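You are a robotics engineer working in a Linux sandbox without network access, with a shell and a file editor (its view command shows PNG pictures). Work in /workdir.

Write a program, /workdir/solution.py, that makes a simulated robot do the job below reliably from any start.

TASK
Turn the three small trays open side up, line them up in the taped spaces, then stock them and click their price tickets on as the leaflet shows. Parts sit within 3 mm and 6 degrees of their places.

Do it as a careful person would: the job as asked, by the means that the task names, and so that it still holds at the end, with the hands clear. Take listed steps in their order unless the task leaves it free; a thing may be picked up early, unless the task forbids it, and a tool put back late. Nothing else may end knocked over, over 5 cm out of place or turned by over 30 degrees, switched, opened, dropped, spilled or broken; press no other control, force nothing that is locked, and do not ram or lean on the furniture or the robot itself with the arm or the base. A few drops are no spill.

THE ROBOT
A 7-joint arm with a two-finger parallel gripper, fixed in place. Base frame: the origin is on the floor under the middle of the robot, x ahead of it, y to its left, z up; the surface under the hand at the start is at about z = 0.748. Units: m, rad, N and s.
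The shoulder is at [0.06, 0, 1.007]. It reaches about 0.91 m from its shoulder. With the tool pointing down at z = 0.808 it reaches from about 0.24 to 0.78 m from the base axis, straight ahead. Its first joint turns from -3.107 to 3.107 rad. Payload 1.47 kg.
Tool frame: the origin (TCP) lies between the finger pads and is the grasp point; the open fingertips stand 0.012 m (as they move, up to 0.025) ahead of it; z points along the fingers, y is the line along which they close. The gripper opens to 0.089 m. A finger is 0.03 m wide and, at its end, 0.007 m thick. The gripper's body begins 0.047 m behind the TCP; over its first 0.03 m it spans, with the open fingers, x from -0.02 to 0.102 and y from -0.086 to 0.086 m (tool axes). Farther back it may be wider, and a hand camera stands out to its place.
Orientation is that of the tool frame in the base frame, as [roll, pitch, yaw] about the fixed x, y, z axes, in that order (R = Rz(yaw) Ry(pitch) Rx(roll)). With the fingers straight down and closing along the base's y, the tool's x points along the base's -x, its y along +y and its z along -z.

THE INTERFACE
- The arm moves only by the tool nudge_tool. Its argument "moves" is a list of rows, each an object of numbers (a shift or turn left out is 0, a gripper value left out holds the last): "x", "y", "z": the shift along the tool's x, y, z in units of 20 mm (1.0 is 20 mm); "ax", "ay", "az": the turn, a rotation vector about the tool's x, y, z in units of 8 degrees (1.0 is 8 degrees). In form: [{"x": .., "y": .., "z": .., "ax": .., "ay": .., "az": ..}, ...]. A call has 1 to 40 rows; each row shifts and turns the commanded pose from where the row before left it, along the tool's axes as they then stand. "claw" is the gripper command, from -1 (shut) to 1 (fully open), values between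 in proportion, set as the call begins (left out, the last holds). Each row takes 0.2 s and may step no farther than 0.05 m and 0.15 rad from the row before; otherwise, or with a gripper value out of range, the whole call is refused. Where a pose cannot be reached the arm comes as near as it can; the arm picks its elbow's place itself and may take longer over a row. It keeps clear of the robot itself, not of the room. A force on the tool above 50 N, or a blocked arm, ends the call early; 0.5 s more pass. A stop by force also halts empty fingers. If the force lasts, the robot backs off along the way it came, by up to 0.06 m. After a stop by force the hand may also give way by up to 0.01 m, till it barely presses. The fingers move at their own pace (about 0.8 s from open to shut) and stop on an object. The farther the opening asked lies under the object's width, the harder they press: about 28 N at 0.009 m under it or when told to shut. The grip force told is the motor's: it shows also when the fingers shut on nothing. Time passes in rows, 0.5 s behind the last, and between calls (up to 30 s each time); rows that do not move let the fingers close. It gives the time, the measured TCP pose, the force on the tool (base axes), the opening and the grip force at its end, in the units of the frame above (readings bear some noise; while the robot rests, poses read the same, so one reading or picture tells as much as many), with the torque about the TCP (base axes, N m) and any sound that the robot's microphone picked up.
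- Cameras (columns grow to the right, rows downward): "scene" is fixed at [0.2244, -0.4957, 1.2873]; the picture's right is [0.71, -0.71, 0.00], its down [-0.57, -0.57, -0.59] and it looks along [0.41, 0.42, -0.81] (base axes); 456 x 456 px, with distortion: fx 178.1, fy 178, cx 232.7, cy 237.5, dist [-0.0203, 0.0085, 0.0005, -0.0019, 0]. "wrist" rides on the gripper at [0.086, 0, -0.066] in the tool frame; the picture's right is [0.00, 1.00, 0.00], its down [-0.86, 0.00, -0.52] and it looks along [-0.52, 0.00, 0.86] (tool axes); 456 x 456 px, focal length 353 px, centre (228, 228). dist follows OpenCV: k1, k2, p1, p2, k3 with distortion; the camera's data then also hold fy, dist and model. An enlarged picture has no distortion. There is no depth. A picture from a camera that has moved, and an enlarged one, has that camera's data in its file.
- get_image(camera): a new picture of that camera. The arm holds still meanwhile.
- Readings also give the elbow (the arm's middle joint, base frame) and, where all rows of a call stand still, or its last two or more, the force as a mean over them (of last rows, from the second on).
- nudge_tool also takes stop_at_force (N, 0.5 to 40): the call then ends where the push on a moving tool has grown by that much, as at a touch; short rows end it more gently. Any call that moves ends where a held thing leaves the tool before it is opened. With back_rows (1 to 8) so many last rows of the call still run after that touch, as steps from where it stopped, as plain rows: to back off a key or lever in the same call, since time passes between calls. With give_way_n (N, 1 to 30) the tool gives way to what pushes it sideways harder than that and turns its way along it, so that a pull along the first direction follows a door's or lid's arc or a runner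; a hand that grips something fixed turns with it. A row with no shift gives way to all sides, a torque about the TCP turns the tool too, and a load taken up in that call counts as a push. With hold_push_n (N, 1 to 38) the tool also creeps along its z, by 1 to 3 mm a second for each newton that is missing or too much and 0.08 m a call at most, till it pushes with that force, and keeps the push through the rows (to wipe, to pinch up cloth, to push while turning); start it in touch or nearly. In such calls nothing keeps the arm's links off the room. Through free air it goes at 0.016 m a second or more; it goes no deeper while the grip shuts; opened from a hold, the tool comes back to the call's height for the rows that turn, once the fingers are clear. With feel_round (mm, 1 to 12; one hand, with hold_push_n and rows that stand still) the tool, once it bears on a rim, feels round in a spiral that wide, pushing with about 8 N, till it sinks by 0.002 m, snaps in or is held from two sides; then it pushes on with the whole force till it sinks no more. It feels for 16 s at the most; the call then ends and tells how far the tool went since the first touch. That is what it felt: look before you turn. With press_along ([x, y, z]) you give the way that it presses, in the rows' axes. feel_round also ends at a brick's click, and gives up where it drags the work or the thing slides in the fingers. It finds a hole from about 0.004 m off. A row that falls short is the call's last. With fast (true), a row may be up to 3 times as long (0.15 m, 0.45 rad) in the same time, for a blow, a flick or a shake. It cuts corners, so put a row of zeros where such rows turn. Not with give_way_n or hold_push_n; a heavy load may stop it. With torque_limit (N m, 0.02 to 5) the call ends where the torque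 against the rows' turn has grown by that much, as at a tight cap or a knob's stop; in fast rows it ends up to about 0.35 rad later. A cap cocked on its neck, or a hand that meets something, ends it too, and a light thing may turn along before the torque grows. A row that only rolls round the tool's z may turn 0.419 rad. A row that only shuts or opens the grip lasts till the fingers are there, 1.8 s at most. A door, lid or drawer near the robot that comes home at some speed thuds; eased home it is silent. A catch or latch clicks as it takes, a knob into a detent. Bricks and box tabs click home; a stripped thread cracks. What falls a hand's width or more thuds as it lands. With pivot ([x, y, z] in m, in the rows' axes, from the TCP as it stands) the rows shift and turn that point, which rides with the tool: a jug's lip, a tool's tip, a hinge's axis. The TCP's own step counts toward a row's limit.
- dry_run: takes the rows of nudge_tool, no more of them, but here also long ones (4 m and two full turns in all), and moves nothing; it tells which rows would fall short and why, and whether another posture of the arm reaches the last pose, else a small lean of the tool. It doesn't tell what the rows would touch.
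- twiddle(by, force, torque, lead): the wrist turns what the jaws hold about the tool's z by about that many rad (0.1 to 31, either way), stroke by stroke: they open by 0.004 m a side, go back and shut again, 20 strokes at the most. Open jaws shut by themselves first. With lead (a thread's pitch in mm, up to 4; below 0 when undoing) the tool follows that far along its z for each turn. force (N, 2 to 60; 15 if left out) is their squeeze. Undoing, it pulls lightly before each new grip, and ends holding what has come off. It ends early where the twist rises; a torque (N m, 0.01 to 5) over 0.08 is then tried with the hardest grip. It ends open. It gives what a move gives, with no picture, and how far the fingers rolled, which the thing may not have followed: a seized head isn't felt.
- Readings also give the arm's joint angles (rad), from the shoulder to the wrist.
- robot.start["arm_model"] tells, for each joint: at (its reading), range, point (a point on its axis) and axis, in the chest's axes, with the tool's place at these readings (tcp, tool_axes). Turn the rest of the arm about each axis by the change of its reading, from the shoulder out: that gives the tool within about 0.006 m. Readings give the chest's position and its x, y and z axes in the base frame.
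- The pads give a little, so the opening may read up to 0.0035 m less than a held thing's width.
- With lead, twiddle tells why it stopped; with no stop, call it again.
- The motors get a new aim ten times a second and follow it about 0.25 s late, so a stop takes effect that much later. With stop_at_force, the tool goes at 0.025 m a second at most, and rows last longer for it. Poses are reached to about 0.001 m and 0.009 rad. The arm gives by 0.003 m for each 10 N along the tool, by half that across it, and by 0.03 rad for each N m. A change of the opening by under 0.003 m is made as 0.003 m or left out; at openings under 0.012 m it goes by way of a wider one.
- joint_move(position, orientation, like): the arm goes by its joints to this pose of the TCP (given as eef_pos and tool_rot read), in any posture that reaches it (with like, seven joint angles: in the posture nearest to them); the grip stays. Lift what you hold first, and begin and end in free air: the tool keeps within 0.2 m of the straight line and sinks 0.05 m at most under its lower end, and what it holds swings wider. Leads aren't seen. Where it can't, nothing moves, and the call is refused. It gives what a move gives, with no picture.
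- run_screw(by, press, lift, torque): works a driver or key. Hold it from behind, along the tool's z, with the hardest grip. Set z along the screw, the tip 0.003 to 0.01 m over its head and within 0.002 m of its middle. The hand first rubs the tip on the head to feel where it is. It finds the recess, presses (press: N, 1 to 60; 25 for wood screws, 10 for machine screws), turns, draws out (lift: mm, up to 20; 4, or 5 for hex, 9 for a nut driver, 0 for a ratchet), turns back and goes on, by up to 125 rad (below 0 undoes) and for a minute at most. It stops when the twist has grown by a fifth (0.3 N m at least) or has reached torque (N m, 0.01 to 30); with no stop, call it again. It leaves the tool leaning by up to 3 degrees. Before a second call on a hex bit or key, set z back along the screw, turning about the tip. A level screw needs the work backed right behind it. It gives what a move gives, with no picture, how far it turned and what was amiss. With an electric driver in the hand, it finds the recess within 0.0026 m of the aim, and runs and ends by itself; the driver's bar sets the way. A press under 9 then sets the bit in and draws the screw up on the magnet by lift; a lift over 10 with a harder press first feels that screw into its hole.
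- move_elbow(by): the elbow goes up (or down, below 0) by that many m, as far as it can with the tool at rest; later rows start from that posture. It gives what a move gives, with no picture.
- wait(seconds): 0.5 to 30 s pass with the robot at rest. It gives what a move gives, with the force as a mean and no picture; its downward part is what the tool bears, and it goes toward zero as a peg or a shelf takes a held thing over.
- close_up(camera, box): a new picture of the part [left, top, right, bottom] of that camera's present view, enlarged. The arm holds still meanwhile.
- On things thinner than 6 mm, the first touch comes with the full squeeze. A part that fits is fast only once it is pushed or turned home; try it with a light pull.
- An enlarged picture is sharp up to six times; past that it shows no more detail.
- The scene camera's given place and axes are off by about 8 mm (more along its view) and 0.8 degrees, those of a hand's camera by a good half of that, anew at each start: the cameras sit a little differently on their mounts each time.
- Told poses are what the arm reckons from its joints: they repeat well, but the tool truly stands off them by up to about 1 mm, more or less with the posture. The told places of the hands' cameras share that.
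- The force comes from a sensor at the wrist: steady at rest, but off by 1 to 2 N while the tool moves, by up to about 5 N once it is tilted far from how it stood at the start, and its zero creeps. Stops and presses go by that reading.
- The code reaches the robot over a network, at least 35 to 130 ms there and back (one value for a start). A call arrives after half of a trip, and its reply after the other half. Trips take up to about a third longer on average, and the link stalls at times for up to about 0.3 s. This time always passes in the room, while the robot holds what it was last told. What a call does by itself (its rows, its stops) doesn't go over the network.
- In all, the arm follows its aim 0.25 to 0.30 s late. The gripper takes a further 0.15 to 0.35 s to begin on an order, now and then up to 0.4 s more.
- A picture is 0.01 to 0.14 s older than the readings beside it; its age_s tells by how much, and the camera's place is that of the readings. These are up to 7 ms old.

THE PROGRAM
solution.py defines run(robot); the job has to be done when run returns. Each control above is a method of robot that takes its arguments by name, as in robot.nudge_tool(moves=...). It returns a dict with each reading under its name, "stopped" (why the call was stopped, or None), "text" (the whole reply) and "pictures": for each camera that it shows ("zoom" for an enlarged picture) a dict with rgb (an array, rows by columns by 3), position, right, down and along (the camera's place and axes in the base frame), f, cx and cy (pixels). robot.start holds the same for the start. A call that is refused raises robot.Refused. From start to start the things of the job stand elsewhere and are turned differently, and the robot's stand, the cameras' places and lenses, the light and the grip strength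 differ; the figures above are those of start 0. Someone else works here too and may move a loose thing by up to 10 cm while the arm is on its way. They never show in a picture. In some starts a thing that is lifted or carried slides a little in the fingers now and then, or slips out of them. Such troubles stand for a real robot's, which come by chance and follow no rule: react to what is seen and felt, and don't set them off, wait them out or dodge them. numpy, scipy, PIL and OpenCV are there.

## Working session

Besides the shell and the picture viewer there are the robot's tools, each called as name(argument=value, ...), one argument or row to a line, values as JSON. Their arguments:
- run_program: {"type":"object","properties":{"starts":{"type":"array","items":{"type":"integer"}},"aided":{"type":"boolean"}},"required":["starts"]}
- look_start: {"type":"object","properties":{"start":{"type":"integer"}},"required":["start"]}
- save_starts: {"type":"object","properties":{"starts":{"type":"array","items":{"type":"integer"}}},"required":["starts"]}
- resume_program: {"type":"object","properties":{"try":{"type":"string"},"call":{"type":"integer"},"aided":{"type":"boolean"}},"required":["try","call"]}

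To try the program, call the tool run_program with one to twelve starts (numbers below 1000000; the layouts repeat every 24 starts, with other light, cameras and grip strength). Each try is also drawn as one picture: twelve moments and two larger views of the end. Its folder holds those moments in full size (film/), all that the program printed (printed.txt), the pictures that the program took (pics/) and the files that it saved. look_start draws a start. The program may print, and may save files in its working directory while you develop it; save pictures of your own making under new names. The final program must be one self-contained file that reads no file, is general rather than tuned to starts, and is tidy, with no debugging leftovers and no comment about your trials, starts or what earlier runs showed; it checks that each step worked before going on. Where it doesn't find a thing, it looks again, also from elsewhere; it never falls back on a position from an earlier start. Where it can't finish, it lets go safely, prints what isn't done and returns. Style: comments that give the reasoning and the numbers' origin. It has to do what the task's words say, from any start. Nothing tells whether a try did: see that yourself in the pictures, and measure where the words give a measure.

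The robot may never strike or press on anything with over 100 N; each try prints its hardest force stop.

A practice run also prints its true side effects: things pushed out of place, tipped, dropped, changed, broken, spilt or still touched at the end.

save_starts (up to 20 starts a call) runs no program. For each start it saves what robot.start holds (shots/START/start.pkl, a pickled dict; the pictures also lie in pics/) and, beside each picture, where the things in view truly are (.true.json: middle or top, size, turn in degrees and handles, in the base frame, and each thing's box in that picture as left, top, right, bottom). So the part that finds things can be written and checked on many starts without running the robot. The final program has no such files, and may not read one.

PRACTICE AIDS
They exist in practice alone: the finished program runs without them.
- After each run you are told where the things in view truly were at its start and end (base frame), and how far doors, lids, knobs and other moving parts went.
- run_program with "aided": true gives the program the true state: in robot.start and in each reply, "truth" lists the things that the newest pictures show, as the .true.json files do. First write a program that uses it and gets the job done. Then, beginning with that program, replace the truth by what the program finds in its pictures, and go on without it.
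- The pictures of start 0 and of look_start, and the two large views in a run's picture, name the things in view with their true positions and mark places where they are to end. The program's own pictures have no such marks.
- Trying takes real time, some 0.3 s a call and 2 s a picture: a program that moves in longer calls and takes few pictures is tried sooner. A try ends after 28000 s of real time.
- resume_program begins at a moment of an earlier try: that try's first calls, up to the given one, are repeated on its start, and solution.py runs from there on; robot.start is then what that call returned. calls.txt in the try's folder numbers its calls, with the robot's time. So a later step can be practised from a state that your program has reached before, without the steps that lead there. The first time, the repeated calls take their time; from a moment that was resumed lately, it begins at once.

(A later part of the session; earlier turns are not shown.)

```bash
cd /workdir && cat src/a_head.py src/c_arm.py
```

```text
"""Sets up the tray display: turns three trays over into their taped spaces, stocks them with
cartons and clicks the price tickets on.

Every step looks with the hand camera, acts, and looks again; it is repeated until the picture
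shows it done. Units are m, rad and N, in the robot's base frame unless a comment says otherwise.
"""
from dataclasses import dataclass, replace
from functools import cached_property, lru_cache
from itertools import product

import cv2
import numpy as np
from scipy.ndimage import gaussian_filter1d
from scipy.optimize import least_squares
from scipy.spatial.transform import Rotation

DEG = np.pi / 180
X, Y, Z = np.eye(3)

# The plate. Sizes were measured with the hand camera, the places of the parts on the leaflet's
# "from above" panel. The plate's frame lies on its top, in the middle of the middle space, with x
# away from the shopper (the robot) and y to the left.
PLATE_TOP = 0.755                   # first guess only: the height is measured with the tape
PLATE_THICK = 0.015
PLATE_HALF = (0.130, 0.440)
PLATE_MIDDLE = -0.014
TAPE_HALF = (0.086, 0.114)          # to the middle of the 5 mm tape
TAPE_THICK = 0.0007
SPACE_PITCH = 0.238
STUD_X = -0.1243
STUD_HEIGHT = 0.010
BENCH_X, BENCH_Y = (-0.185, 0.50), 0.600            # its left end stands against a wall
SPACES = {"green": 1, "yellow": 0, "blue": -1}      # from left to right, as on the leaflet
CARTON_PITCH = 0.058

# The parts and the leaflet, measured with the hand camera.
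CARTON = {"green": (0.090, 0.042, 0.040), "yellow": (0.095, 0.040, 0.055),
          "blue": (0.100, 0.040, 0.046)}
TRAY_RIM = (0.0821, 0.1124, 0.0378)                 # half width, half length, corner radius
TRAY_BASE = (0.0717, 0.1014, 0.0275)
TRAY_FILLET = 0.0117
TRAY_HEIGHT = 0.0603                # over the handles, on which a tray stands when upside down
HANDLE = 0.014                      # they rise so far above the rim
TRAY_FLOOR = 0.004
TICKET_LENGTH, TICKET_HEIGHT, CARD = 0.070, 0.050, 0.004
FOOT_WIDTH, FOOT_HEIGHT = 0.020, 0.008
# A lying ticket rests on the edge of its foot and the top of its card.
LYING = np.arctan2((FOOT_WIDTH - CARD) / 2, TICKET_HEIGHT - FOOT_HEIGHT)
LEAFLET_HALF, LEAFLET_LENGTH, LEAFLET_LEAN = 0.210, 0.300, 28 * DEG

# The hand camera in the tool frame, and how far it looks back from the tool's z.
CAMERA = np.array([0.086, 0.0, -0.066])
CAMERA_TILT = np.arctan2(0.517, 0.856)
OPEN = 0.0887


class Trouble(Exception):
    """A step didn't go as planned. Whoever catches this backs off, looks again and retries."""


# ---------------------------------------------------------------------------------- geometry

def turn(vector):
    return cv2.Rodrigues(np.asarray(vector, float))[0]


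def pose(place=(0, 0, 0), axes=None):
    """A frame as a 4 x 4 matrix."""
    T = np.eye(4)
    T[:3, 3] = place
    if axes is not None:
        T[:3, :3] = axes
    return T


def flat(x, y, z, yaw=0.0):
    return pose((x, y, z), turn(Z * yaw))


def spun(vector):
    return pose(axes=turn(vector))


def tool_pose(place, y, z):
    return pose(place, np.column_stack([np.cross(y, z), y, z]))


def shifted(T, by):
    return pose(by) @ T


def inverse(T):
    return pose(-T[:3, 3] @ T[:3, :3], T[:3, :3].T)


def apply(T, points):
    return np.asarray(points) @ T[:3, :3].T + T[:3, 3]


def yaw_of(T):
    return np.arctan2(T[1, 0], T[0, 0])


def heading(yaw):
    return np.array([np.cos(yaw), np.sin(yaw), 0.0])


def wrap(angle, period=2 * np.pi):
    return (angle + period / 2) % period - period / 2


def twist(A, B):
    """The turn from A to B as a rotation vector in A's axes."""
    return Rotation.from_matrix(A[:3, :3].T @ B[:3, :3]).as_rotvec()


def apart(A, B):
    return np.linalg.norm(A[:3, 3] - B[:3, 3])


def between(A, B, count):
    """So many evenly spaced poses from A to B, both included."""
    way, spin = (B - A)[:3, 3], twist(A, B)
    return np.array([pose(A[:3, 3] + part * way, A[:3, :3] @ turn(part * spin))
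                     for part in np.linspace(0, 1, count)])


def off_by(frame, goal):
    """The distance on the level and the angle between two frames; a half turn makes no difference."""
    return np.linalg.norm((frame - goal)[:2, 3]), abs(wrap(yaw_of(frame) - yaw_of(goal), np.pi))


def near(frame, goal, distance, degrees):
    away, angle = off_by(frame, goal)
    return away < distance and angle < degrees * DEG


def facing(frame, goal):
    """The frame, half turned if that brings it nearer to the goal."""
    return frame @ spun(Z * np.pi * (frame[:3, 0] @ goal[:3, 0] < 0))


def unit(v):
    return v / (np.linalg.norm(v, axis=-1, keepdims=True) + 1e-12)


class Solid:
    """A set of boxes: their frames and half sizes."""
    SIGNS = np.array(list(product((-1, 1), repeat=3)))

    def __init__(self, frames=(), halves=()):
        self.frames, self.halves = np.reshape(frames, (-1, 4, 4)), np.reshape(halves, (-1, 3))

    @staticmethod
    def of(*spans):
        """From pairs of opposite corners."""
        low, high = np.array(spans, float).transpose(1, 0, 2)
        return Solid([pose(middle) for middle in (low + high) / 2], np.abs(high - low) / 2)

    def __add__(self, other):
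        return Solid(np.vstack([self.frames, other.frames]), np.vstack([self.halves, other.halves]))

    def moved(self, poses):
        """A copy at a pose, or one at each of several."""
        poses = np.reshape(poses, (-1, 1, 4, 4))
        return Solid(poses @ self.frames, np.tile(self.halves, (len(poses), 1)))

    def corners(self):
        return [apply(T, self.SIGNS * half) for T, half in zip(self.frames, self.halves)]

    def local(self, points):
        """The points in each box's frame."""
        return (points - self.frames[:, None, :3, 3]) @ self.frames[:, :3, :3]

    def hides(self, eye, points):
        """Whether a box stands between the eye and each point."""
        start = self.local(eye[None])
        way = self.local(points) - start + 1e-12
        ends = np.array([(side * self.halves[:, None] - start) / way for side in (-1, 1)])
        enter, leave = ends.min(0).max(-1), ends.max(0).min(-1)
        return ((enter < leave) & (enter < 1) & (leave > 0)).any(0)

    def spacing(self, other, limit=0.03):
        """The least gap between the two (below zero where they overlap), up to `limit`. For each
        pair of boxes it is the widest gap along any of their 15 separating axes."""
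        outside = np.abs(other.local(self.frames[:, :3, 3])) - other.halves[:, None]
        near = np.linalg.norm(np.maximum(outside, 0), axis=2) - np.linalg.norm(self.halves, axis=1)
        j, i = np.nonzero(near < limit)
        if not len(i):
            return limit
        back = self.frames[i, :3, :3].transpose(0, 2, 1)
        R, t = back @ other.frames[j, :3, :3], back @ (other.frames[j] - self.frames[i])[:, :3, 3:]
        a, b, size = self.halves[i][:, :, None], other.halves[j][:, None], np.abs(R)
        u, v = [1, 2, 0], [2, 0, 1]
        edges = (np.abs(t[:, v] * R[:, u] - t[:, u] * R[:, v]) - a[:, u] * size[:, v]
                 - a[:, v] * size[:, u] - b[..., u] * size[..., v] - b[..., v] * size[..., u])
        edges = np.where(size < 0.999, edges / np.sqrt(np.maximum(1 - R ** 2, 1e-3)), -1)
        mine = np.abs(t) - a - (size * b).sum(2, keepdims=True)
        theirs = np.abs((t * R).sum(1)) - b[:, 0] - (size * a).sum(1)
        gaps = np.max([edges.max((1, 2)), mine.max((1, 2)), theirs.max(1)], axis=0)
        return min(limit, gaps.min())


def fingertip(gap):
    """How far the fingertips stand ahead of the TCP: they swing on links of 55 mm."""
    return np.sqrt(0.055 ** 2 - (gap / 2 - 0.0089) ** 2) - 0.030


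@lru_cache(maxsize=None)
def fingers(gap):
    """Both fingers in the tool frame: thin tip, pad with its backing, link and knuckle."""
    y, z = gap / 2, fingertip(gap)
    knuckle = 0.057 + 0.33 * gap
    parts = [(0.015, y, y + 0.007, z, z - 0.0085), (0.015, y, y + 0.0125, z - 0.0085, z - 0.036),
             (0.011, y + 0.004, y + 0.023, z - 0.030, z - 0.048),
             (0.015, y + 0.004, y + 0.034, z - 0.048, z - 0.062),
             (0.015, 0.020, knuckle, z - 0.062, -0.095)]
    return Solid.of(*[((-x, side * y0, z0), (x, side * y1, z1))
                      for side in (-1, 1) for x, y0, y1, z0, z1 in parts])


@lru_cache(maxsize=None)
def hand(gap):
    """The fingers, the gripper's nose and body, the plug on its back, the camera and its stalk."""
    return fingers(gap) + Solid.of(((-0.020, -0.035, -0.047), (0.020, 0.035, -0.077)),
                                   ((-0.038, -0.052, -0.077), (0.038, 0.052, -0.150)),
                                   ((-0.043, -0.043, -0.150), (0.043, 0.043, -0.270)),
                                   ((-0.062, -0.022, -0.080), (-0.038, 0.022, -0.135)),
                                   ((0.070, -0.016, -0.054), (0.104, 0.016, -0.095)),
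                                   ((0.038, -0.008, -0.080), (0.090, 0.008, -0.140)))


# ----------------------------------------------------------------------------------- the arm

class Kinematics:
    """The arm's joints, from the model that the robot tells. A posture is seven joint angles."""
    # Elbow up and wrist unrolled, as the arm stands over the bench; the others vary the wrist.
    SEEDS = np.array([(0, 0.1, 0, 1.6, q5, q6, q7) for q7 in (-2.4, -0.8, 0.8, 2.4)
                      for q5, q6 in ((0, 1.4), (-1.1, 1.0), (1.1, 1.0), (0, -0.4))])

    def __init__(self, start):
        model, self.shoulder = start["arm_model"], np.array(start["chest position"])
        self.zero = np.array(model["at"])
        self.low, self.high = np.array(model["range"], float).T
        self.low[4], self.high[4] = -2.0, 2.0       # to and from a flipped wrist the hand swings wide
        self.points, self.axes = model["point"] + self.shoulder, unit(np.array(model["axis"]))
        self.tool = pose(model["tcp"] + self.shoulder, np.array(model["tool_axes"]).T)
        self.shoulder = self.points[0]
        self.cross = np.cross(np.eye(3), self.axes[:, None])

    def forward(self, postures):
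        """For each posture: the tool's pose, and a point on each joint's axis and its direction."""
        angles = (np.atleast_2d(postures) - self.zero).T[..., None, None]
        steps = np.tile(np.eye(4), angles.shape[:2] + (1, 1))
        steps[..., :3, :3] += (np.sin(angles) * self.cross[:, None]
                               + (1 - np.cos(angles)) * (self.cross @ self.cross)[:, None])
        pivots = self.points[:, None, :, None]
        steps[..., :3, 3:] = pivots - steps[..., :3, :3] @ pivots
        for i in range(1, 7):
            steps[i] = steps[i - 1] @ steps[i]
        points = steps[..., :3, :3] @ pivots + steps[..., :3, 3:]
        axes = steps[..., :3, :3] @ self.axes[:, None, :, None]
        return steps[6] @ self.tool, points[..., 0].swapaxes(0, 1), axes[..., 0].swapaxes(0, 1)

    def in_reach(self, T):
        """The wrist lies 0.247 behind the TCP and 0.076 to any side. Upper arm and forearm add up
        to 0.649, of which 12 mm are kept back: near full stretch the arm moves badly."""
        x, y, z = apply(inverse(T), self.shoulder)
        return np.hypot(np.hypot(x, y) - 0.076, z + 0.247) < 0.637

    def solve(self, poses, postures):
        """Damped Newton steps from the given postures. Gives postures and which of them arrived."""
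        q = np.array(np.atleast_2d(postures), float)
        for _ in range(30):
            tool, points, axes = self.forward(q)
            spin = np.cross(tool[:, :3, :3], poses[..., :3, :3], axis=-2).sum(-1) / 2
            miss = np.c_[poses[..., :3, 3] - tool[:, :3, 3], 0.3 * spin]
            arrived = (np.linalg.norm(miss, axis=1) < 3e-4) & (np.abs(tool - poses).max((1, 2)) < 0.01)
            if arrived.all():
                break
            J = np.concatenate([np.cross(axes, tool[:, None, :3, 3] - points), 0.3 * axes], 2)
            step = (J @ np.linalg.solve(J.swapaxes(1, 2) @ J + 3e-4 * np.eye(6), miss[..., None]))[..., 0]
            step /= np.maximum(1, 2 * np.abs(step).max(1, keepdims=True))
            q = np.clip(q + step, self.low + 0.04, self.high - 0.04)
        return q, arrived

    def strain(self, q, near):
        """Low for a posture far from the limits, with the elbow up, the wrist little rolled, and
        not far from `near`."""
        room = np.minimum(q - self.low, self.high - q)
        return (4 * (np.maximum(0, 0.5 - room) ** 2).sum() + 0.3 * q[2] ** 2 + 0.1 * q[4] ** 2
                + 0.04 * np.abs(q - near).sum())

    def postures(self, T, near):
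        """The postures that reach a pose, best first."""
        if not self.in_reach(T):
            return []
        seeds = self.SEEDS.copy()
        wrist = apply(T, (0, 0, -0.247)) - self.shoulder
        seeds[:, 0] = np.arctan2(wrist[1], wrist[0])
        q, arrived = self.solve(T, seeds)
        kept = []
        for posture in sorted(q[arrived], key=lambda posture: self.strain(posture, near)):
            if all(np.abs(posture - other).max() > 1.0 for other in kept):
                kept.append(posture)
        return kept

    def follow(self, posture, poses):
        """The postures along a path that starts near `posture`; None where it can't be followed."""
        path = [posture]
        for T in poses:
            q, arrived = self.solve(T, path[-1])
            if not (self.in_reach(T) and arrived[0]) or np.abs(q[0] - path[-1]).max() > 0.6:
                return None
            path.append(q[0])
        return np.array(path[1:])

    def links(self, postures):
        """Cubes along the arm from the elbow to the last joint; its links are under 0.1 thick."""
        points = self.forward(postures)[1]
        parts = np.linspace(0, 1, 6)[:, None, None]
        places = np.vstack([points[:, 3] + parts * (points[:, 4] - points[:, 3]), points[None, :, 6]])
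        frames = np.tile(np.eye(4), (places.size // 3, 1, 1))
        frames[:, :3, 3] = places.reshape(-1, 3)
        return Solid(frames, np.full((len(frames), 3), 0.05))


class Arm:
    """The robot's controls. `aim` is the commanded pose, from which rows count; `tool` is the
    measured one."""

    def __init__(self, robot):
        self.robot, self.model = robot, Kinematics(robot.start)
        self.read(robot.start)
        self.aim, self.opening = self.tool, OPEN

    def read(self, reply):
        self.tool = pose(reply["eef_pos"], Rotation.from_euler("xyz", reply["tool_rot"]).as_matrix())
        self.posture, self.gap = np.array(reply["joint angles"]), reply["finger_gap"]
        self.force, self.text = np.array(reply["wrist_force"]), reply["text"]
        return reply["stopped"]

    def call(self, control, **arguments):
        try:
            return self.read(control(**arguments))
        except self.robot.Refused as refusal:
            raise Trouble(f"the robot refused a move: {refusal}") from None

    def rows(self, stops, step):
        """Rows (in units of 20 mm and 8 degrees) along straight lines through the stops. A row
        is at most `step` long, and turns by at most 8 rad for each m of that, or 0.13 rad."""
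        rows = []
        for start, stop in zip([self.aim, *stops], stops):
            spin = twist(start, stop)
            count = 1 + int(max(apart(start, stop) / step, np.linalg.norm(spin) / min(8 * step, 0.13)))
            for T in between(start, stop, count + 1)[:-1]:
                shift = (stop - start)[:3, 3] @ T[:3, :3] / 0.02
                values = np.r_[shift, spin / (8 * DEG)] / count
                rows.append(dict(zip(("x", "y", "z", "ax", "ay", "az"), values.tolist())))
        return rows

    def slide(self, *stops, step=0.03, **options):
        """Moves in straight lines. Gives whether a touch that was asked for ended the move."""
        rows, stopped = self.rows(stops, step), None
        while rows and not stopped:
            stopped = self.call(self.robot.nudge_tool, moves=rows[:40], **options)
            rows = rows[40:]
        pressing = "hold_push_n" in options
        short = not pressing and apart(self.tool, stops[-1]) > 0.008
        self.aim = self.tool if stopped or pressing or short else stops[-1]
        if stopped and "stop_at_force" in options:
            return True
        if stopped or short:
            raise Trouble(stopped or "the arm fell short")
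        return False

    def swing(self, T, posture):
        """Moves by the joints, through free air. If the robot finds no way, the tool is led along
        the path that it would take with the joints moving evenly."""
        try:
            stopped = self.call(self.robot.joint_move, position=T[:3, 3].tolist(), like=posture.tolist(),
                                orientation=Rotation.from_matrix(T[:3, :3]).as_euler("xyz").tolist())
        except Trouble:
            LOG('REFUSED', self.posture, posture)
            self.slide(*self.model.forward(np.linspace(self.posture, posture, 9)[1:-1])[0], T)
            return
        self.aim = self.tool if stopped else T
        if stopped:
            raise Trouble(stopped)

    def claw(self, opening):
        self.opening = round(opening, 4)
        return float(np.clip(2 * opening / 0.089 - 1, -1, 1))

    def grip(self, opening):
        if round(opening, 4) != self.opening:
            self.call(self.robot.nudge_tool, moves=[{}], claw=self.claw(opening))

    def picture(self):
        return self.robot.get_image(camera="wrist")["pictures"]["wrist"]
```

```bash
cd /workdir && cat src/d_scene.py src/e_plan.py
```

```text
# --------------------------------------------------------------------------------- the scene

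def viewpoint(target, toward, distance, side):
    """The tool's pose with the camera at `distance` from the target, in the direction `toward`,
    and standing out from the hand toward `side`."""
    up = unit(side - toward * (side @ toward))
    z = np.sin(CAMERA_TILT) * up - np.cos(CAMERA_TILT) * toward
    T = tool_pose(target + distance * toward, np.cross(up, toward), z)
    return T @ pose(-CAMERA)


def leaned(direction, azimuth, angle):
    return turn(np.cross(Z, heading(azimuth)) * angle) @ direction


class Scene:
    """What is known of the bench, and how the hand gets about over it and looks at it."""

    def __init__(self, arm):
        self.arm, self.things = arm, []
        self.gain, self.mount = np.ones(3), np.zeros(6)
        self.plate = self.leaflet = None
        # Until the plate is found, the hand keeps over everything that may stand on the bench.
        self.ground = Solid.of(((0.2, -1, 0), (1.2, 1, PLATE_TOP + 0.08)))
        self.walls = Solid.of(((0.66, -1, 0), (1.2, 1, PLATE_TOP + 0.27)))
        self.column = Solid.of(((-0.07, -0.07, -0.4), (0.07, 0.07, 0.07))).moved(pose(arm.model.shoulder))

    # What stands where

    def solids(self, *but):
        return sum((thing.solid for thing in self.things if thing not in but), Solid())

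    def obstacles(self, *but):
        return self.ground + self.walls + self.column + self.solids(*but)

    def all(self, kind, colour=None):
        return [thing for thing in self.things
                if thing.kind == kind and colour in (None, thing.colour)]

    def loose(self, *but):
        return [thing for thing in self.things if thing.kind != "tray" and thing not in but]

    def renew(self, old, new):
        self.things = [thing for thing in self.things + [new] if thing not in (old, None)]
        return new

    def space(self, colour):
        return self.plate @ pose(Y * SPACES[colour] * SPACE_PITCH)

    def outward(self, point):
        """The azimuth of a point as seen from the shoulder."""
        x, y, _ = point - self.arm.model.shoulder
        return np.arctan2(y, x)

    def floor(self, point):
        """The height of what a thing at this point rests on; None where nothing can rest."""
        def over(frame, middle, half):
            return (np.abs(apply(inverse(frame), point)[:2] - (middle, 0)) < half).all()

        if any(over(tray.frame, 0, TRAY_RIM[:2]) for tray in self.all("tray") if tray.state == "up"):
            return self.plate[2, 3] + TRAY_FLOOR
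        if over(self.plate, PLATE_MIDDLE, PLATE_HALF):
            return self.plate[2, 3]
        on_bench = over(self.plate, np.mean(BENCH_X), (np.ptp(BENCH_X) / 2, BENCH_Y))
        on_leaflet = self.leaflet is not None and over(self.leaflet, 0.2, (0.195, LEAFLET_HALF))
        return self.plate[2, 3] - PLATE_THICK if on_bench and not on_leaflet else None

    # Getting about

    def clearance(self, postures, body, obstacles):
        """The least gap to the obstacles that the arm, with `body` in its tool frame, leaves."""
        model = self.arm.model
        return min(body.moved(model.forward(postures)[0]).spacing(obstacles),
                   model.links(postures).spacing(self.ground + self.walls))

    def routes(self, start, goal, body, *but):
        """Clear ways from one posture to another, each a list of postures with the joints moving
        evenly in between. Where the direct way isn't clear, the arm is first drawn in and up."""
        obstacles = self.obstacles(*but)
        margin = min(0.012, self.clearance([start, goal], body, obstacles) - 0.001)

        def drawn_in(q, part):
            return q + part * np.array([0, -0.55 - q[1], -q[2], 1.9 - q[3], 0, 0, 0])

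        def clear(a, b):
            count = 3 + int(np.abs(b - a).max() / 0.04)
            return self.clearance(np.linspace(a, b, count), body, obstacles) > margin

        for first, last in sorted(product((0, 0.12, 0.3, 0.6, 1), repeat=2), key=sum):
            stops = [drawn_in(q, part) for q, part in ((start, first), (goal, last)) if part] + [goal]
            if all(clear(a, b) for a, b in zip([start] + stops, stops)):
                yield stops

    def travel(self, T, posture, load=Solid()):
        """Takes the tool, and a load in its frame, to a pose. No joint turns by more than 1.2 rad
        in one call, so that the robot has no reason to choose another way than the checked one."""
        arm = self.arm
        stops = next(self.routes(arm.posture, posture, hand(max(arm.opening, round(arm.gap, 3))) + load), None)
        if stops is None:
            raise Trouble("no clear way there")
        for stop in stops:
            count = 2 + int(np.abs(stop - arm.posture).max() / 1.2)
            for q in np.linspace(arm.posture, stop, count)[1:]:
                arm.swing(T if np.allclose(q, posture) else arm.model.forward(q)[0][0], q)

    def postures_along(self, path, near=None):
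        """Postures along a path of tool poses; None if the arm can't follow it. They are sought
        from either end: close to the robot, the path's end may need the elbow swung aside."""
        model = self.arm.model
        for way in (1, -1):
            for start in model.postures(path[::way][0], self.arm.posture if near is None else near):
                postures = model.follow(start, path[::way])
                if postures is not None and model.links(postures).spacing(self.ground + self.walls) > 0.005:
                    return postures[::way]
        return None

    def posture_for(self, path, body, obstacles, margin):
        """The same, if `body` (in the tool frame) also keeps a margin to the obstacles."""
        if all(map(self.arm.model.in_reach, path)) and body.moved(path).spacing(obstacles) > margin:
            return self.postures_along(path)
        return None

    def back_off(self):
        """After trouble: sets down what the hand may hold, opens a little, and rises."""
        arm = self.arm
        try:
            if arm.opening == 0 and arm.gap > 0.001:
                drop = arm.aim[2, 3] - PLATE_TOP + PLATE_THICK
                arm.slide(shifted(arm.aim, -Z * drop), step=0.003, stop_at_force=4)
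            if arm.opening == 0:
                arm.grip(min(OPEN, arm.gap + 0.008))
            arm.slide(arm.aim @ pose(-0.02 * Z), shifted(arm.aim @ pose(-0.04 * Z), 0.06 * Z), step=0.01)
        except Trouble as trouble:
            print(f"While backing off: {trouble}")

    # Looking

    def snap(self):
        """A picture from where the hand is."""
        screen = fingers(round(self.arm.gap, 3)).moved(self.arm.tool)
        return View(self.arm.picture(), screen, self.gain, self.mount)

    def go_look(self, target, distance, toward=Z, side=None):
        """Takes the camera to see the target from a direction, or as nearly so as the arm can.
        The sides lie 10 degrees off the plate's edges: pixel rows along an edge make it step."""
        arm, outward = self.arm, self.outward(target)
        sides = np.arange(10, 360, 40) * DEG if side is None else side + np.array([0, 20, -20]) * DEG
        present = np.arctan2(arm.tool[1, 0], arm.tool[0, 0])
        trials = []
        for lean, azimuth, farther in product((0, -10, 10, -20, -30, -40), sides, (0, 0.06)):
            cost = (abs(lean) / 10 + farther * 20 + 0.15 * abs(wrap(azimuth - present))
                    + 0.3 * abs(wrap(azimuth - (outward if side is None else side))))
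            trials.append((cost, viewpoint(target, leaned(toward, outward, lean * DEG),
                                           distance + farther, heading(azimuth))))
        obstacles = self.obstacles()
        for _, T in sorted(trials, key=lambda trial: trial[0]):
            postures = self.posture_for([T], hand(OPEN), obstacles, 0.02)
            if postures is not None and next(self.routes(arm.posture, postures[0], hand(OPEN)), None):
                arm.grip(OPEN)
                return self.travel(T, postures[0])
        raise Trouble("no place to look from")

    def look(self, target, distance, toward=Z, side=None):
        self.go_look(target, distance, toward, side)
        view = self.snap()
        self.notice(view)
        return view

    def notice(self, view):
        """Brings the cartons and tickets up to date with a picture. Those that it shows well are
        fitted anew. One that no longer fits is kept only if its colour is still there and nothing
        explains that better: a lamp's sheen can hide half of a carton."""
        doubtful = []
        for thing in self.loose():
            others = self.solids(thing)
            if cover(thing, view, others)[0] > 0.75:
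                fit = refine(thing, [view], others, reaches=(0.004, 0.0015, 0.001))
                coloured = cover(fit, view, others)[1]
                sure = fit.quality > 0.85 and coloured > 0.3
                self.renew(thing, fit if sure else None)
                if not sure and coloured > (0.3 if fit.quality > 0.6 else 0.7):
                    doubtful.append(fit if fit.quality > 0.6 else replace(thing, quality=0.6))
        for colour in SPACES:
            self.discover(view, colour)
        for thing in doubtful:
            rivals = [other for other in self.loose()
                      if other.colour == thing.colour and other.solid.spacing(thing.solid) < -0.003]
            if all(other.quality < thing.quality for other in rivals):
                self.things = [other for other in self.things if other not in rivals] + [thing]

    def discover(self, view, colour):
        """Adds the things behind the patches of a colour that no known thing explains."""
        pixel = view.pixel(view.on_level(view.centre, PLATE_TOP))
        unknown = np.ones(view.clear.shape, np.uint8)
        for thing in self.all("carton", colour) + self.all("ticket", colour):
            if cover(thing, view, Solid())[1] > 0.3:
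                unknown &= 1 - view.draw(thing.parts())
        for _ in range(10):
            # Opening by 12 mm drops the tape, and the fringes left round known things.
            evidence = view.patches[colour] * unknown
            left = cv2.morphologyEx(np.uint8(evidence * view.clear > 0.5), cv2.MORPH_OPEN, disc(0.006 / pixel))
            count, labels, stats, middles = cv2.connectedComponentsWithStats(left)
            i = 1 + stats[1:, 4].argmax() if count > 1 else 0
            if not i or stats[i, 4] * pixel ** 2 < 0.0009:      # a tray's sticker is 6 cm2
                return
            patch, others, thing = np.uint8(labels == i), self.solids(), None
            level = self.floor(view.on_level(middles[i], PLATE_TOP + 0.02))
            if level is not None:
                reach = max(0.025, stats[i, 2:4].max() * pixel / 2 - 0.02)
                thing = identify(colour, view.on_level(middles[i], level + 0.02) - 0.02 * Z, reach,
                                 [view], evidence * cv2.dilate(patch, disc(0.020 / pixel)), others)
            if thing and (view.draw(thing.parts()) & patch).any():
                # A carton that the picture cuts off may pass for a ticket.
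                cut = (patch > cv2.erode(view.clear, disc(3), borderValue=0)).any()
                if (cover(thing, view, others)[0] > 0.7 and thing.solid.spacing(others) > -0.006
                        and not (cut and thing.kind == "ticket")):
                    self.things.append(thing)
                    patch = view.draw(thing.parts())
            unknown &= 1 - patch

    def survey(self, toward=Z, rows=(0.20,)):
        """Looks over the strip behind the plate from end to end, or over other strips."""
        for x in rows:
            start = np.sign(apply(inverse(self.plate), self.arm.tool[:3, 3])[1]) or 1
            for y in start * np.linspace(0.5, -0.5, 6):     # things also lie beside the plate's ends
                self.look(apply(self.plate, (x - 0.06 * (abs(y) > 0.4), y, 0)), 0.42, toward)

    def search(self, found, name):
        """Looks over the whole bench, then at a slant (which moves a lamp's sheen), till `found`."""
        for toward, x in product((Z, leaned(Z, 1.0, -0.3)), (0.20, -0.02, 0.36)):
            for y in np.linspace(0.5, -0.5, 6):
                if found():
                    return
                self.look(apply(self.plate, (x, y, 0)), 0.42, toward)
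        if not found():
            raise Trouble(f"{name} isn't to be found")

    def get_bearings(self):
        """Finds the plate, the camera's mount, the leaflet and the trays."""
        arm, shots = self.arm, []

        def shoot(target, distance, side, lean=0):
            self.go_look(target, distance, leaned(Z, side * DEG, lean * DEG), side * DEG)
            shots.append((arm.picture(), arm.tool))

        def views():
            return [View(picture, fingers(OPEN).moved(tool), self.gain, self.mount) for picture, tool in shots]

        for x in (0.53, 0.42, 0.60):
            for y, side in ((0.25, 12), (0, -8), (-0.25, -12)):
                shoot(np.array([x, y, PLATE_TOP]), 0.53, side)
            self.gain = white_balance([picture for picture, _ in shots])
            score, plate = find_plate(views())
            if score > 0.6:     # a plate scores 0.9 to 1.4
                break
        else:
            raise Trouble("the plate isn't to be seen")
        overviews = len(shots)
        self.furnish(plate)
        self.walls += Solid.of(((-0.2, -0.6, 0), (0.3, 0.6, 0.08)),
                               ((0.24, -0.6, 0), (0.5, 0.6, 0.27))).moved(plate)
        # Views with the camera on all sides of the hand tell its mount from the plate's place.
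        for distance in (0.30, 0.36):
            for y, side, lean in ((-0.119, -110, -10), (-0.119, -20, 31), (0, 35, 10),
                                  (0.119, 20, 31), (0.119, 110, -10)):
                shoot(apply(plate, (0.02, y, 0)), distance, side, lean)
            self.plate, self.mount, miss = calibrate(views(), plate, shots[0][1])
            if miss < 0.4:      # a good fit misses by 0.2 px
                break
        else:
            raise Trouble("the tape can't be made out")
        for x in (0.26, 0.34):
            for y in (0.2, -0.2):
                shoot(apply(self.plate, (x, y, 0)), 0.42, 8, -8)
            self.leaflet = find_leaflet(views(), self.plate)
            if self.leaflet is not None:
                break
        self.furnish(self.plate)
        for colour in SPACES:
            middle = self.space(colour)[:3, 3]
            near = sorted(views()[:overviews], key=lambda view: np.linalg.norm(view.eye - middle))
            tray = find_tray(near[:2], middle, 0.1)
            self.things.append(replace(tray or Thing("tray", colour, "down", self.space(colour)),
                                       colour=colour))

    def furnish(self, plate):
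        """Sets up the fixed obstacles: bench, plate and studs; wall and leaflet."""
        (a, b), low = PLATE_HALF, -PLATE_THICK
        spans = [((BENCH_X[0], -1, low - 0.1), (1, 1, low)),
                 ((PLATE_MIDDLE - a, -b, low), (PLATE_MIDDLE + a, b, 0))]
        spans += [((STUD_X - 0.003, k * SPACE_PITCH + y - 0.003, 0),
                   (STUD_X + 0.003, k * SPACE_PITCH + y + 0.003, STUD_HEIGHT))
                  for k in SPACES.values() for y in (-0.025, 0.025)]
        self.ground = Solid.of(*spans).moved(plate)
        self.walls = Solid.of(((-0.4, BENCH_Y, low), (1, 1, 1))).moved(plate)
        if self.leaflet is not None:    # all that lies behind its face, with 3 mm to spare
            half = LEAFLET_HALF + 0.003
            sheet = Solid.of(((-0.003, -half, 0), (0.2, half, LEAFLET_LENGTH)))
            self.walls += sheet.moved(self.leaflet @ spun(Y * LEAFLET_LEAN))


# ------------------------------------------------------------------------ taking and putting

LIFT = 0.085        # takes a thing from the bench 10 mm over the trays' handles


@dataclass(eq=False)
class Grip:
    """A way to take a thing: tool poses in its body's frame. The fingers shut at `tool`. If they
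    meet the faces askew, the thing turns; `held` is where the tool is once it hangs in the hand."""
    cost: float
    width: float
    tool: np.ndarray
    held: np.ndarray


@dataclass(eq=False)
class Goal:
    """Where a thing is to rest, and its body's frame as the fingers let go."""
    cost: float
    thing: Thing
    body: np.ndarray


@dataclass(eq=False)
class Reach:
    """One end of a move: the hand's way down, its opening, and what the tightness there costs."""
    path: np.ndarray
    opening: float
    cost: float
    postures: np.ndarray = None


@dataclass(eq=False)
class Move:
    cost: float
    thing: Thing
    grip: Grip
    goal: Goal
    take: Reach
    put: Reach


def pinch(cost, width, tip, y, z):
    """The grips, with the camera on either side, that have the fingertips' middle at `tip`."""
    tools = [tool_pose(tip - z * fingertip(width), side * y, z) for side in (1, -1)]
    return [Grip(cost, width, T, T) for T in tools]


def way_down(T):
    """From above to a tool pose, in the plane of the pads."""
    return between(shifted(T, LIFT * unit(Z - T[2, 1] * T[:3, 1])), T, 6)


def reach_for(scene, thing, body, T, width, *but):
    """The way down to a tool pose at a thing whose body's frame is `body`, with the opening that
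    leaves the most room; None if there is no room. Gaps under 6 mm cost, but not those to the
    ground, whose height is known to a millimetre."""
    path = way_down(T)
    if not (scene.arm.model.in_reach(T) and scene.arm.model.in_reach(path[0])):
        return None
    others, own = scene.walls + scene.column + scene.solids(thing, *but), thing.shape.moved(body)
    shut = hand(width).moved(T)
    if shut.spacing(scene.ground) < 0.0005 or own.spacing(others) < -0.004:
        return None
    most, rooms = shut.spacing(others, 0.006), []
    for side in (0.012, 0.0065, 0.004, 0.002):
        opening = round(min(width + 2 * side, OPEN), 4)
        swept = hand(opening).moved(path)
        if most > 0 and swept.spacing(scene.ground) > 0.0005:
            rooms.append((min(most, swept.spacing(others + own, 0.006)), opening))
            if rooms[-1][0] == most:
                break
    room, opening = max(rooms, default=(0, 0))
    return Reach(path, opening, (0.006 - room) / 0.002) if room > 0.0005 else None


def with_postures(scene, reach, near):
    postures = scene.postures_along(reach.path, near)
    if postures is None:
        return None
    return replace(reach, postures=postures, cost=reach.cost + scene.arm.model.strain(postures[-1], near))


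def taking(scene, thing, grip, *but):
    """The hand's way to a grip, with the arm's postures, or None."""
    take = reach_for(scene, thing, thing.body, thing.body @ grip.tool, grip.width, *but)
    return with_postures(scene, take, scene.arm.posture) if take else None


def load_of(thing, grip):
    return thing.shape.moved(inverse(grip.held))


def plan_move(scene, thing, grips, goals, wanted=lambda goal: True):
    """The cheapest move of a thing by one of the grips to one of the goals, or None. A goal has to
    be `wanted` too, which is asked last because it may take long."""
    best, goals, wanted = None, sorted(goals, key=lambda goal: goal.cost), lru_cache(None)(wanted)
    for grip in sorted(grips, key=lambda grip: grip.cost):
        if not goals or best and grip.cost + goals[0].cost >= best.cost:
            break
        take = taking(scene, thing, grip)
        for goal in goals if take else []:
            cost = grip.cost + take.cost + goal.cost
            if best and cost >= best.cost:
                break
            put = reach_for(scene, thing, goal.body, goal.body @ grip.held, grip.width)
            if not put or best and cost + put.cost >= best.cost or not wanted(goal):
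                continue
            put = with_postures(scene, put, take.postures[0])
            if not put or best and cost + put.cost >= best.cost:
                continue
            body = hand(grip.width) + load_of(thing, grip)
            if next(scene.routes(take.postures[0], put.postures[0], body, thing), None):
                best = Move(cost + put.cost, thing, grip, goal, take, put)
    return best


def free_goals(scene, thing, state):
    """Goals on the bench behind the plate and beside its ends. Those with much room round them,
    near the thing, and 0.55 m from the shoulder (where the hand can lean any way) are cheapest."""
    spots = [(x, y) for x in (0.17, 0.205) for y in np.arange(-0.52, 0.53, 0.04)]
    spots += [(x, y) for x in np.arange(-0.11, 0.14, 0.04) for y in (-0.51, 0.51)]
    others, patch = scene.walls + scene.solids(thing), Solid.of(((-0.04, -0.04, 0), (0.04, 0.04, 0.05)))
    goals = []
    for x, y in spots:
        spot = scene.plate @ pose((x, y, -PLATE_THICK))
        room, place = patch.moved(spot).spacing(others, 0.04), spot[:3, 3]
        if room > 0.015:
            radius = np.linalg.norm((place - scene.arm.model.shoulder)[:2])
            cost = 30 * (0.04 - room) + 3 * apart(spot, thing.frame) + 8 * abs(radius - 0.55)
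            for degrees in range(0, 360, 30):
                resting = replace(thing, state=state, frame=spot @ spun(Z * degrees * DEG))
                goals.append(Goal(cost, resting, resting.body))
    return goals


def holds(arm, width):
    """Whether the fingers are shut on something that wide. The pads give by up to 3.5 mm."""
    return max(width - 0.0045, 0.001) < arm.gap < width + 0.003


def take(scene, move):
    """Takes the thing and lifts it. A last picture on the way shows whether it is still there;
    being at a slant, that picture is true to 2 mm only."""
    arm, thing, grip = scene.arm, move.thing, move.grip
    scene.travel(move.take.path[0], move.take.postures[0])
    arm.grip(move.take.opening)
    view, others = scene.snap(), scene.solids(thing)
    fit = refine(thing, [view], others, reaches=(0.003, 0.0015, 0.001))
    LOG('hover', fit.quality, cover(fit, view, others), (inverse(thing.frame) @ fit.frame)[:2, 3] * 1e3, wrap(yaw_of(fit.frame) - yaw_of(thing.frame)) / DEG); SHOW(scene, view, [fit], 'hover')
    if fit.quality < 0.55 or cover(fit, view, others)[1] < 0.3 or not near(fit.frame, thing.frame, 0.003, 4):
        scene.notice(view)
        raise Trouble(f"the {thing.colour} {thing.kind} isn't where it was")
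    path = move.take.path
    arm.slide(path[1])
    if arm.slide(path[-1], step=0.004, stop_at_force=5) and apart(arm.tool, path[-1]) > 0.003:
        raise Trouble(f"the fingers met something at the {thing.colour} {thing.kind}")
    arm.grip(0)
    DBG(scene, 'shut')
    if not 0.5 * grip.width < arm.gap < grip.width + 0.012:
        raise Trouble(f"the fingers missed the {thing.colour} {thing.kind}")
    scene.renew(thing, None)
    arm.slide(path[-2], step=0.005)
    arm.slide(path[0], step=0.015)
    DBG(scene, 'lifted')
    if not holds(arm, grip.width):
        raise Trouble(f"the {thing.colour} {thing.kind} isn't held well")


def bring(scene, move):
    """Carries the held thing over its place."""
    scene.travel(move.put.path[0], move.put.postures[0], load_of(move.thing, move.grip))
    if not holds(scene.arm, move.grip.width):
        raise Trouble(f"the {move.thing.colour} {move.thing.kind} has slipped")


def put(scene, move):
    """Sets the held thing down. It is let go 0.5 mm over its place: pressing it on would push it
    aside, as the arm gives askew."""
    arm, path = scene.arm, shifted(move.put.path, 0.0005 * Z)
    bring(scene, move)
    arm.slide(path[1])
    if arm.slide(path[-2], step=0.005, stop_at_force=5) or (
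            arm.slide(path[-1], step=0.002, stop_at_force=3) and apart(arm.tool, path[-1]) > 0.012):
        raise Trouble(f"the {move.thing.colour} {move.thing.kind} met something over its place")
    DBG(scene, 'put')
    arm.grip(move.put.opening)
    DBG(scene, 'let go')
    scene.renew(None, move.goal.thing)
    arm.slide(path[-2], step=0.006)
    arm.slide(path[0], step=0.02)


def carry(scene, move, finish=put):
    """Makes a move. If it fails with the thing still in the hand, that goes back where it was."""
    arm = scene.arm
    LOG('MOVE', move.thing.kind, move.thing.colour, move.thing.state, '->', move.goal.thing.state, 'cost', move.cost, 'grip', move.grip.cost, 'tilt', np.arccos(-move.take.path[-1][2, 2]) / DEG, np.arccos(-move.put.path[-1][2, 2]) / DEG, 'open', move.take.opening * 1e3, move.put.opening * 1e3, 'rooms', move.take.cost, move.put.cost, 'to', apply(inverse(scene.plate), move.goal.thing.place) * 1e3)
    take(scene, move)
    try:
        finish(scene, move)
    except Trouble:
        if arm.opening == 0 and holds(arm, move.grip.width):
            arm.slide(shifted(arm.aim, Z * max(0.005, move.put.path[0][2, 3] - arm.aim[2, 3])), step=0.01)
            put(scene, replace(move, goal=Goal(0, move.thing, move.thing.body), put=move.take))
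        raise
```

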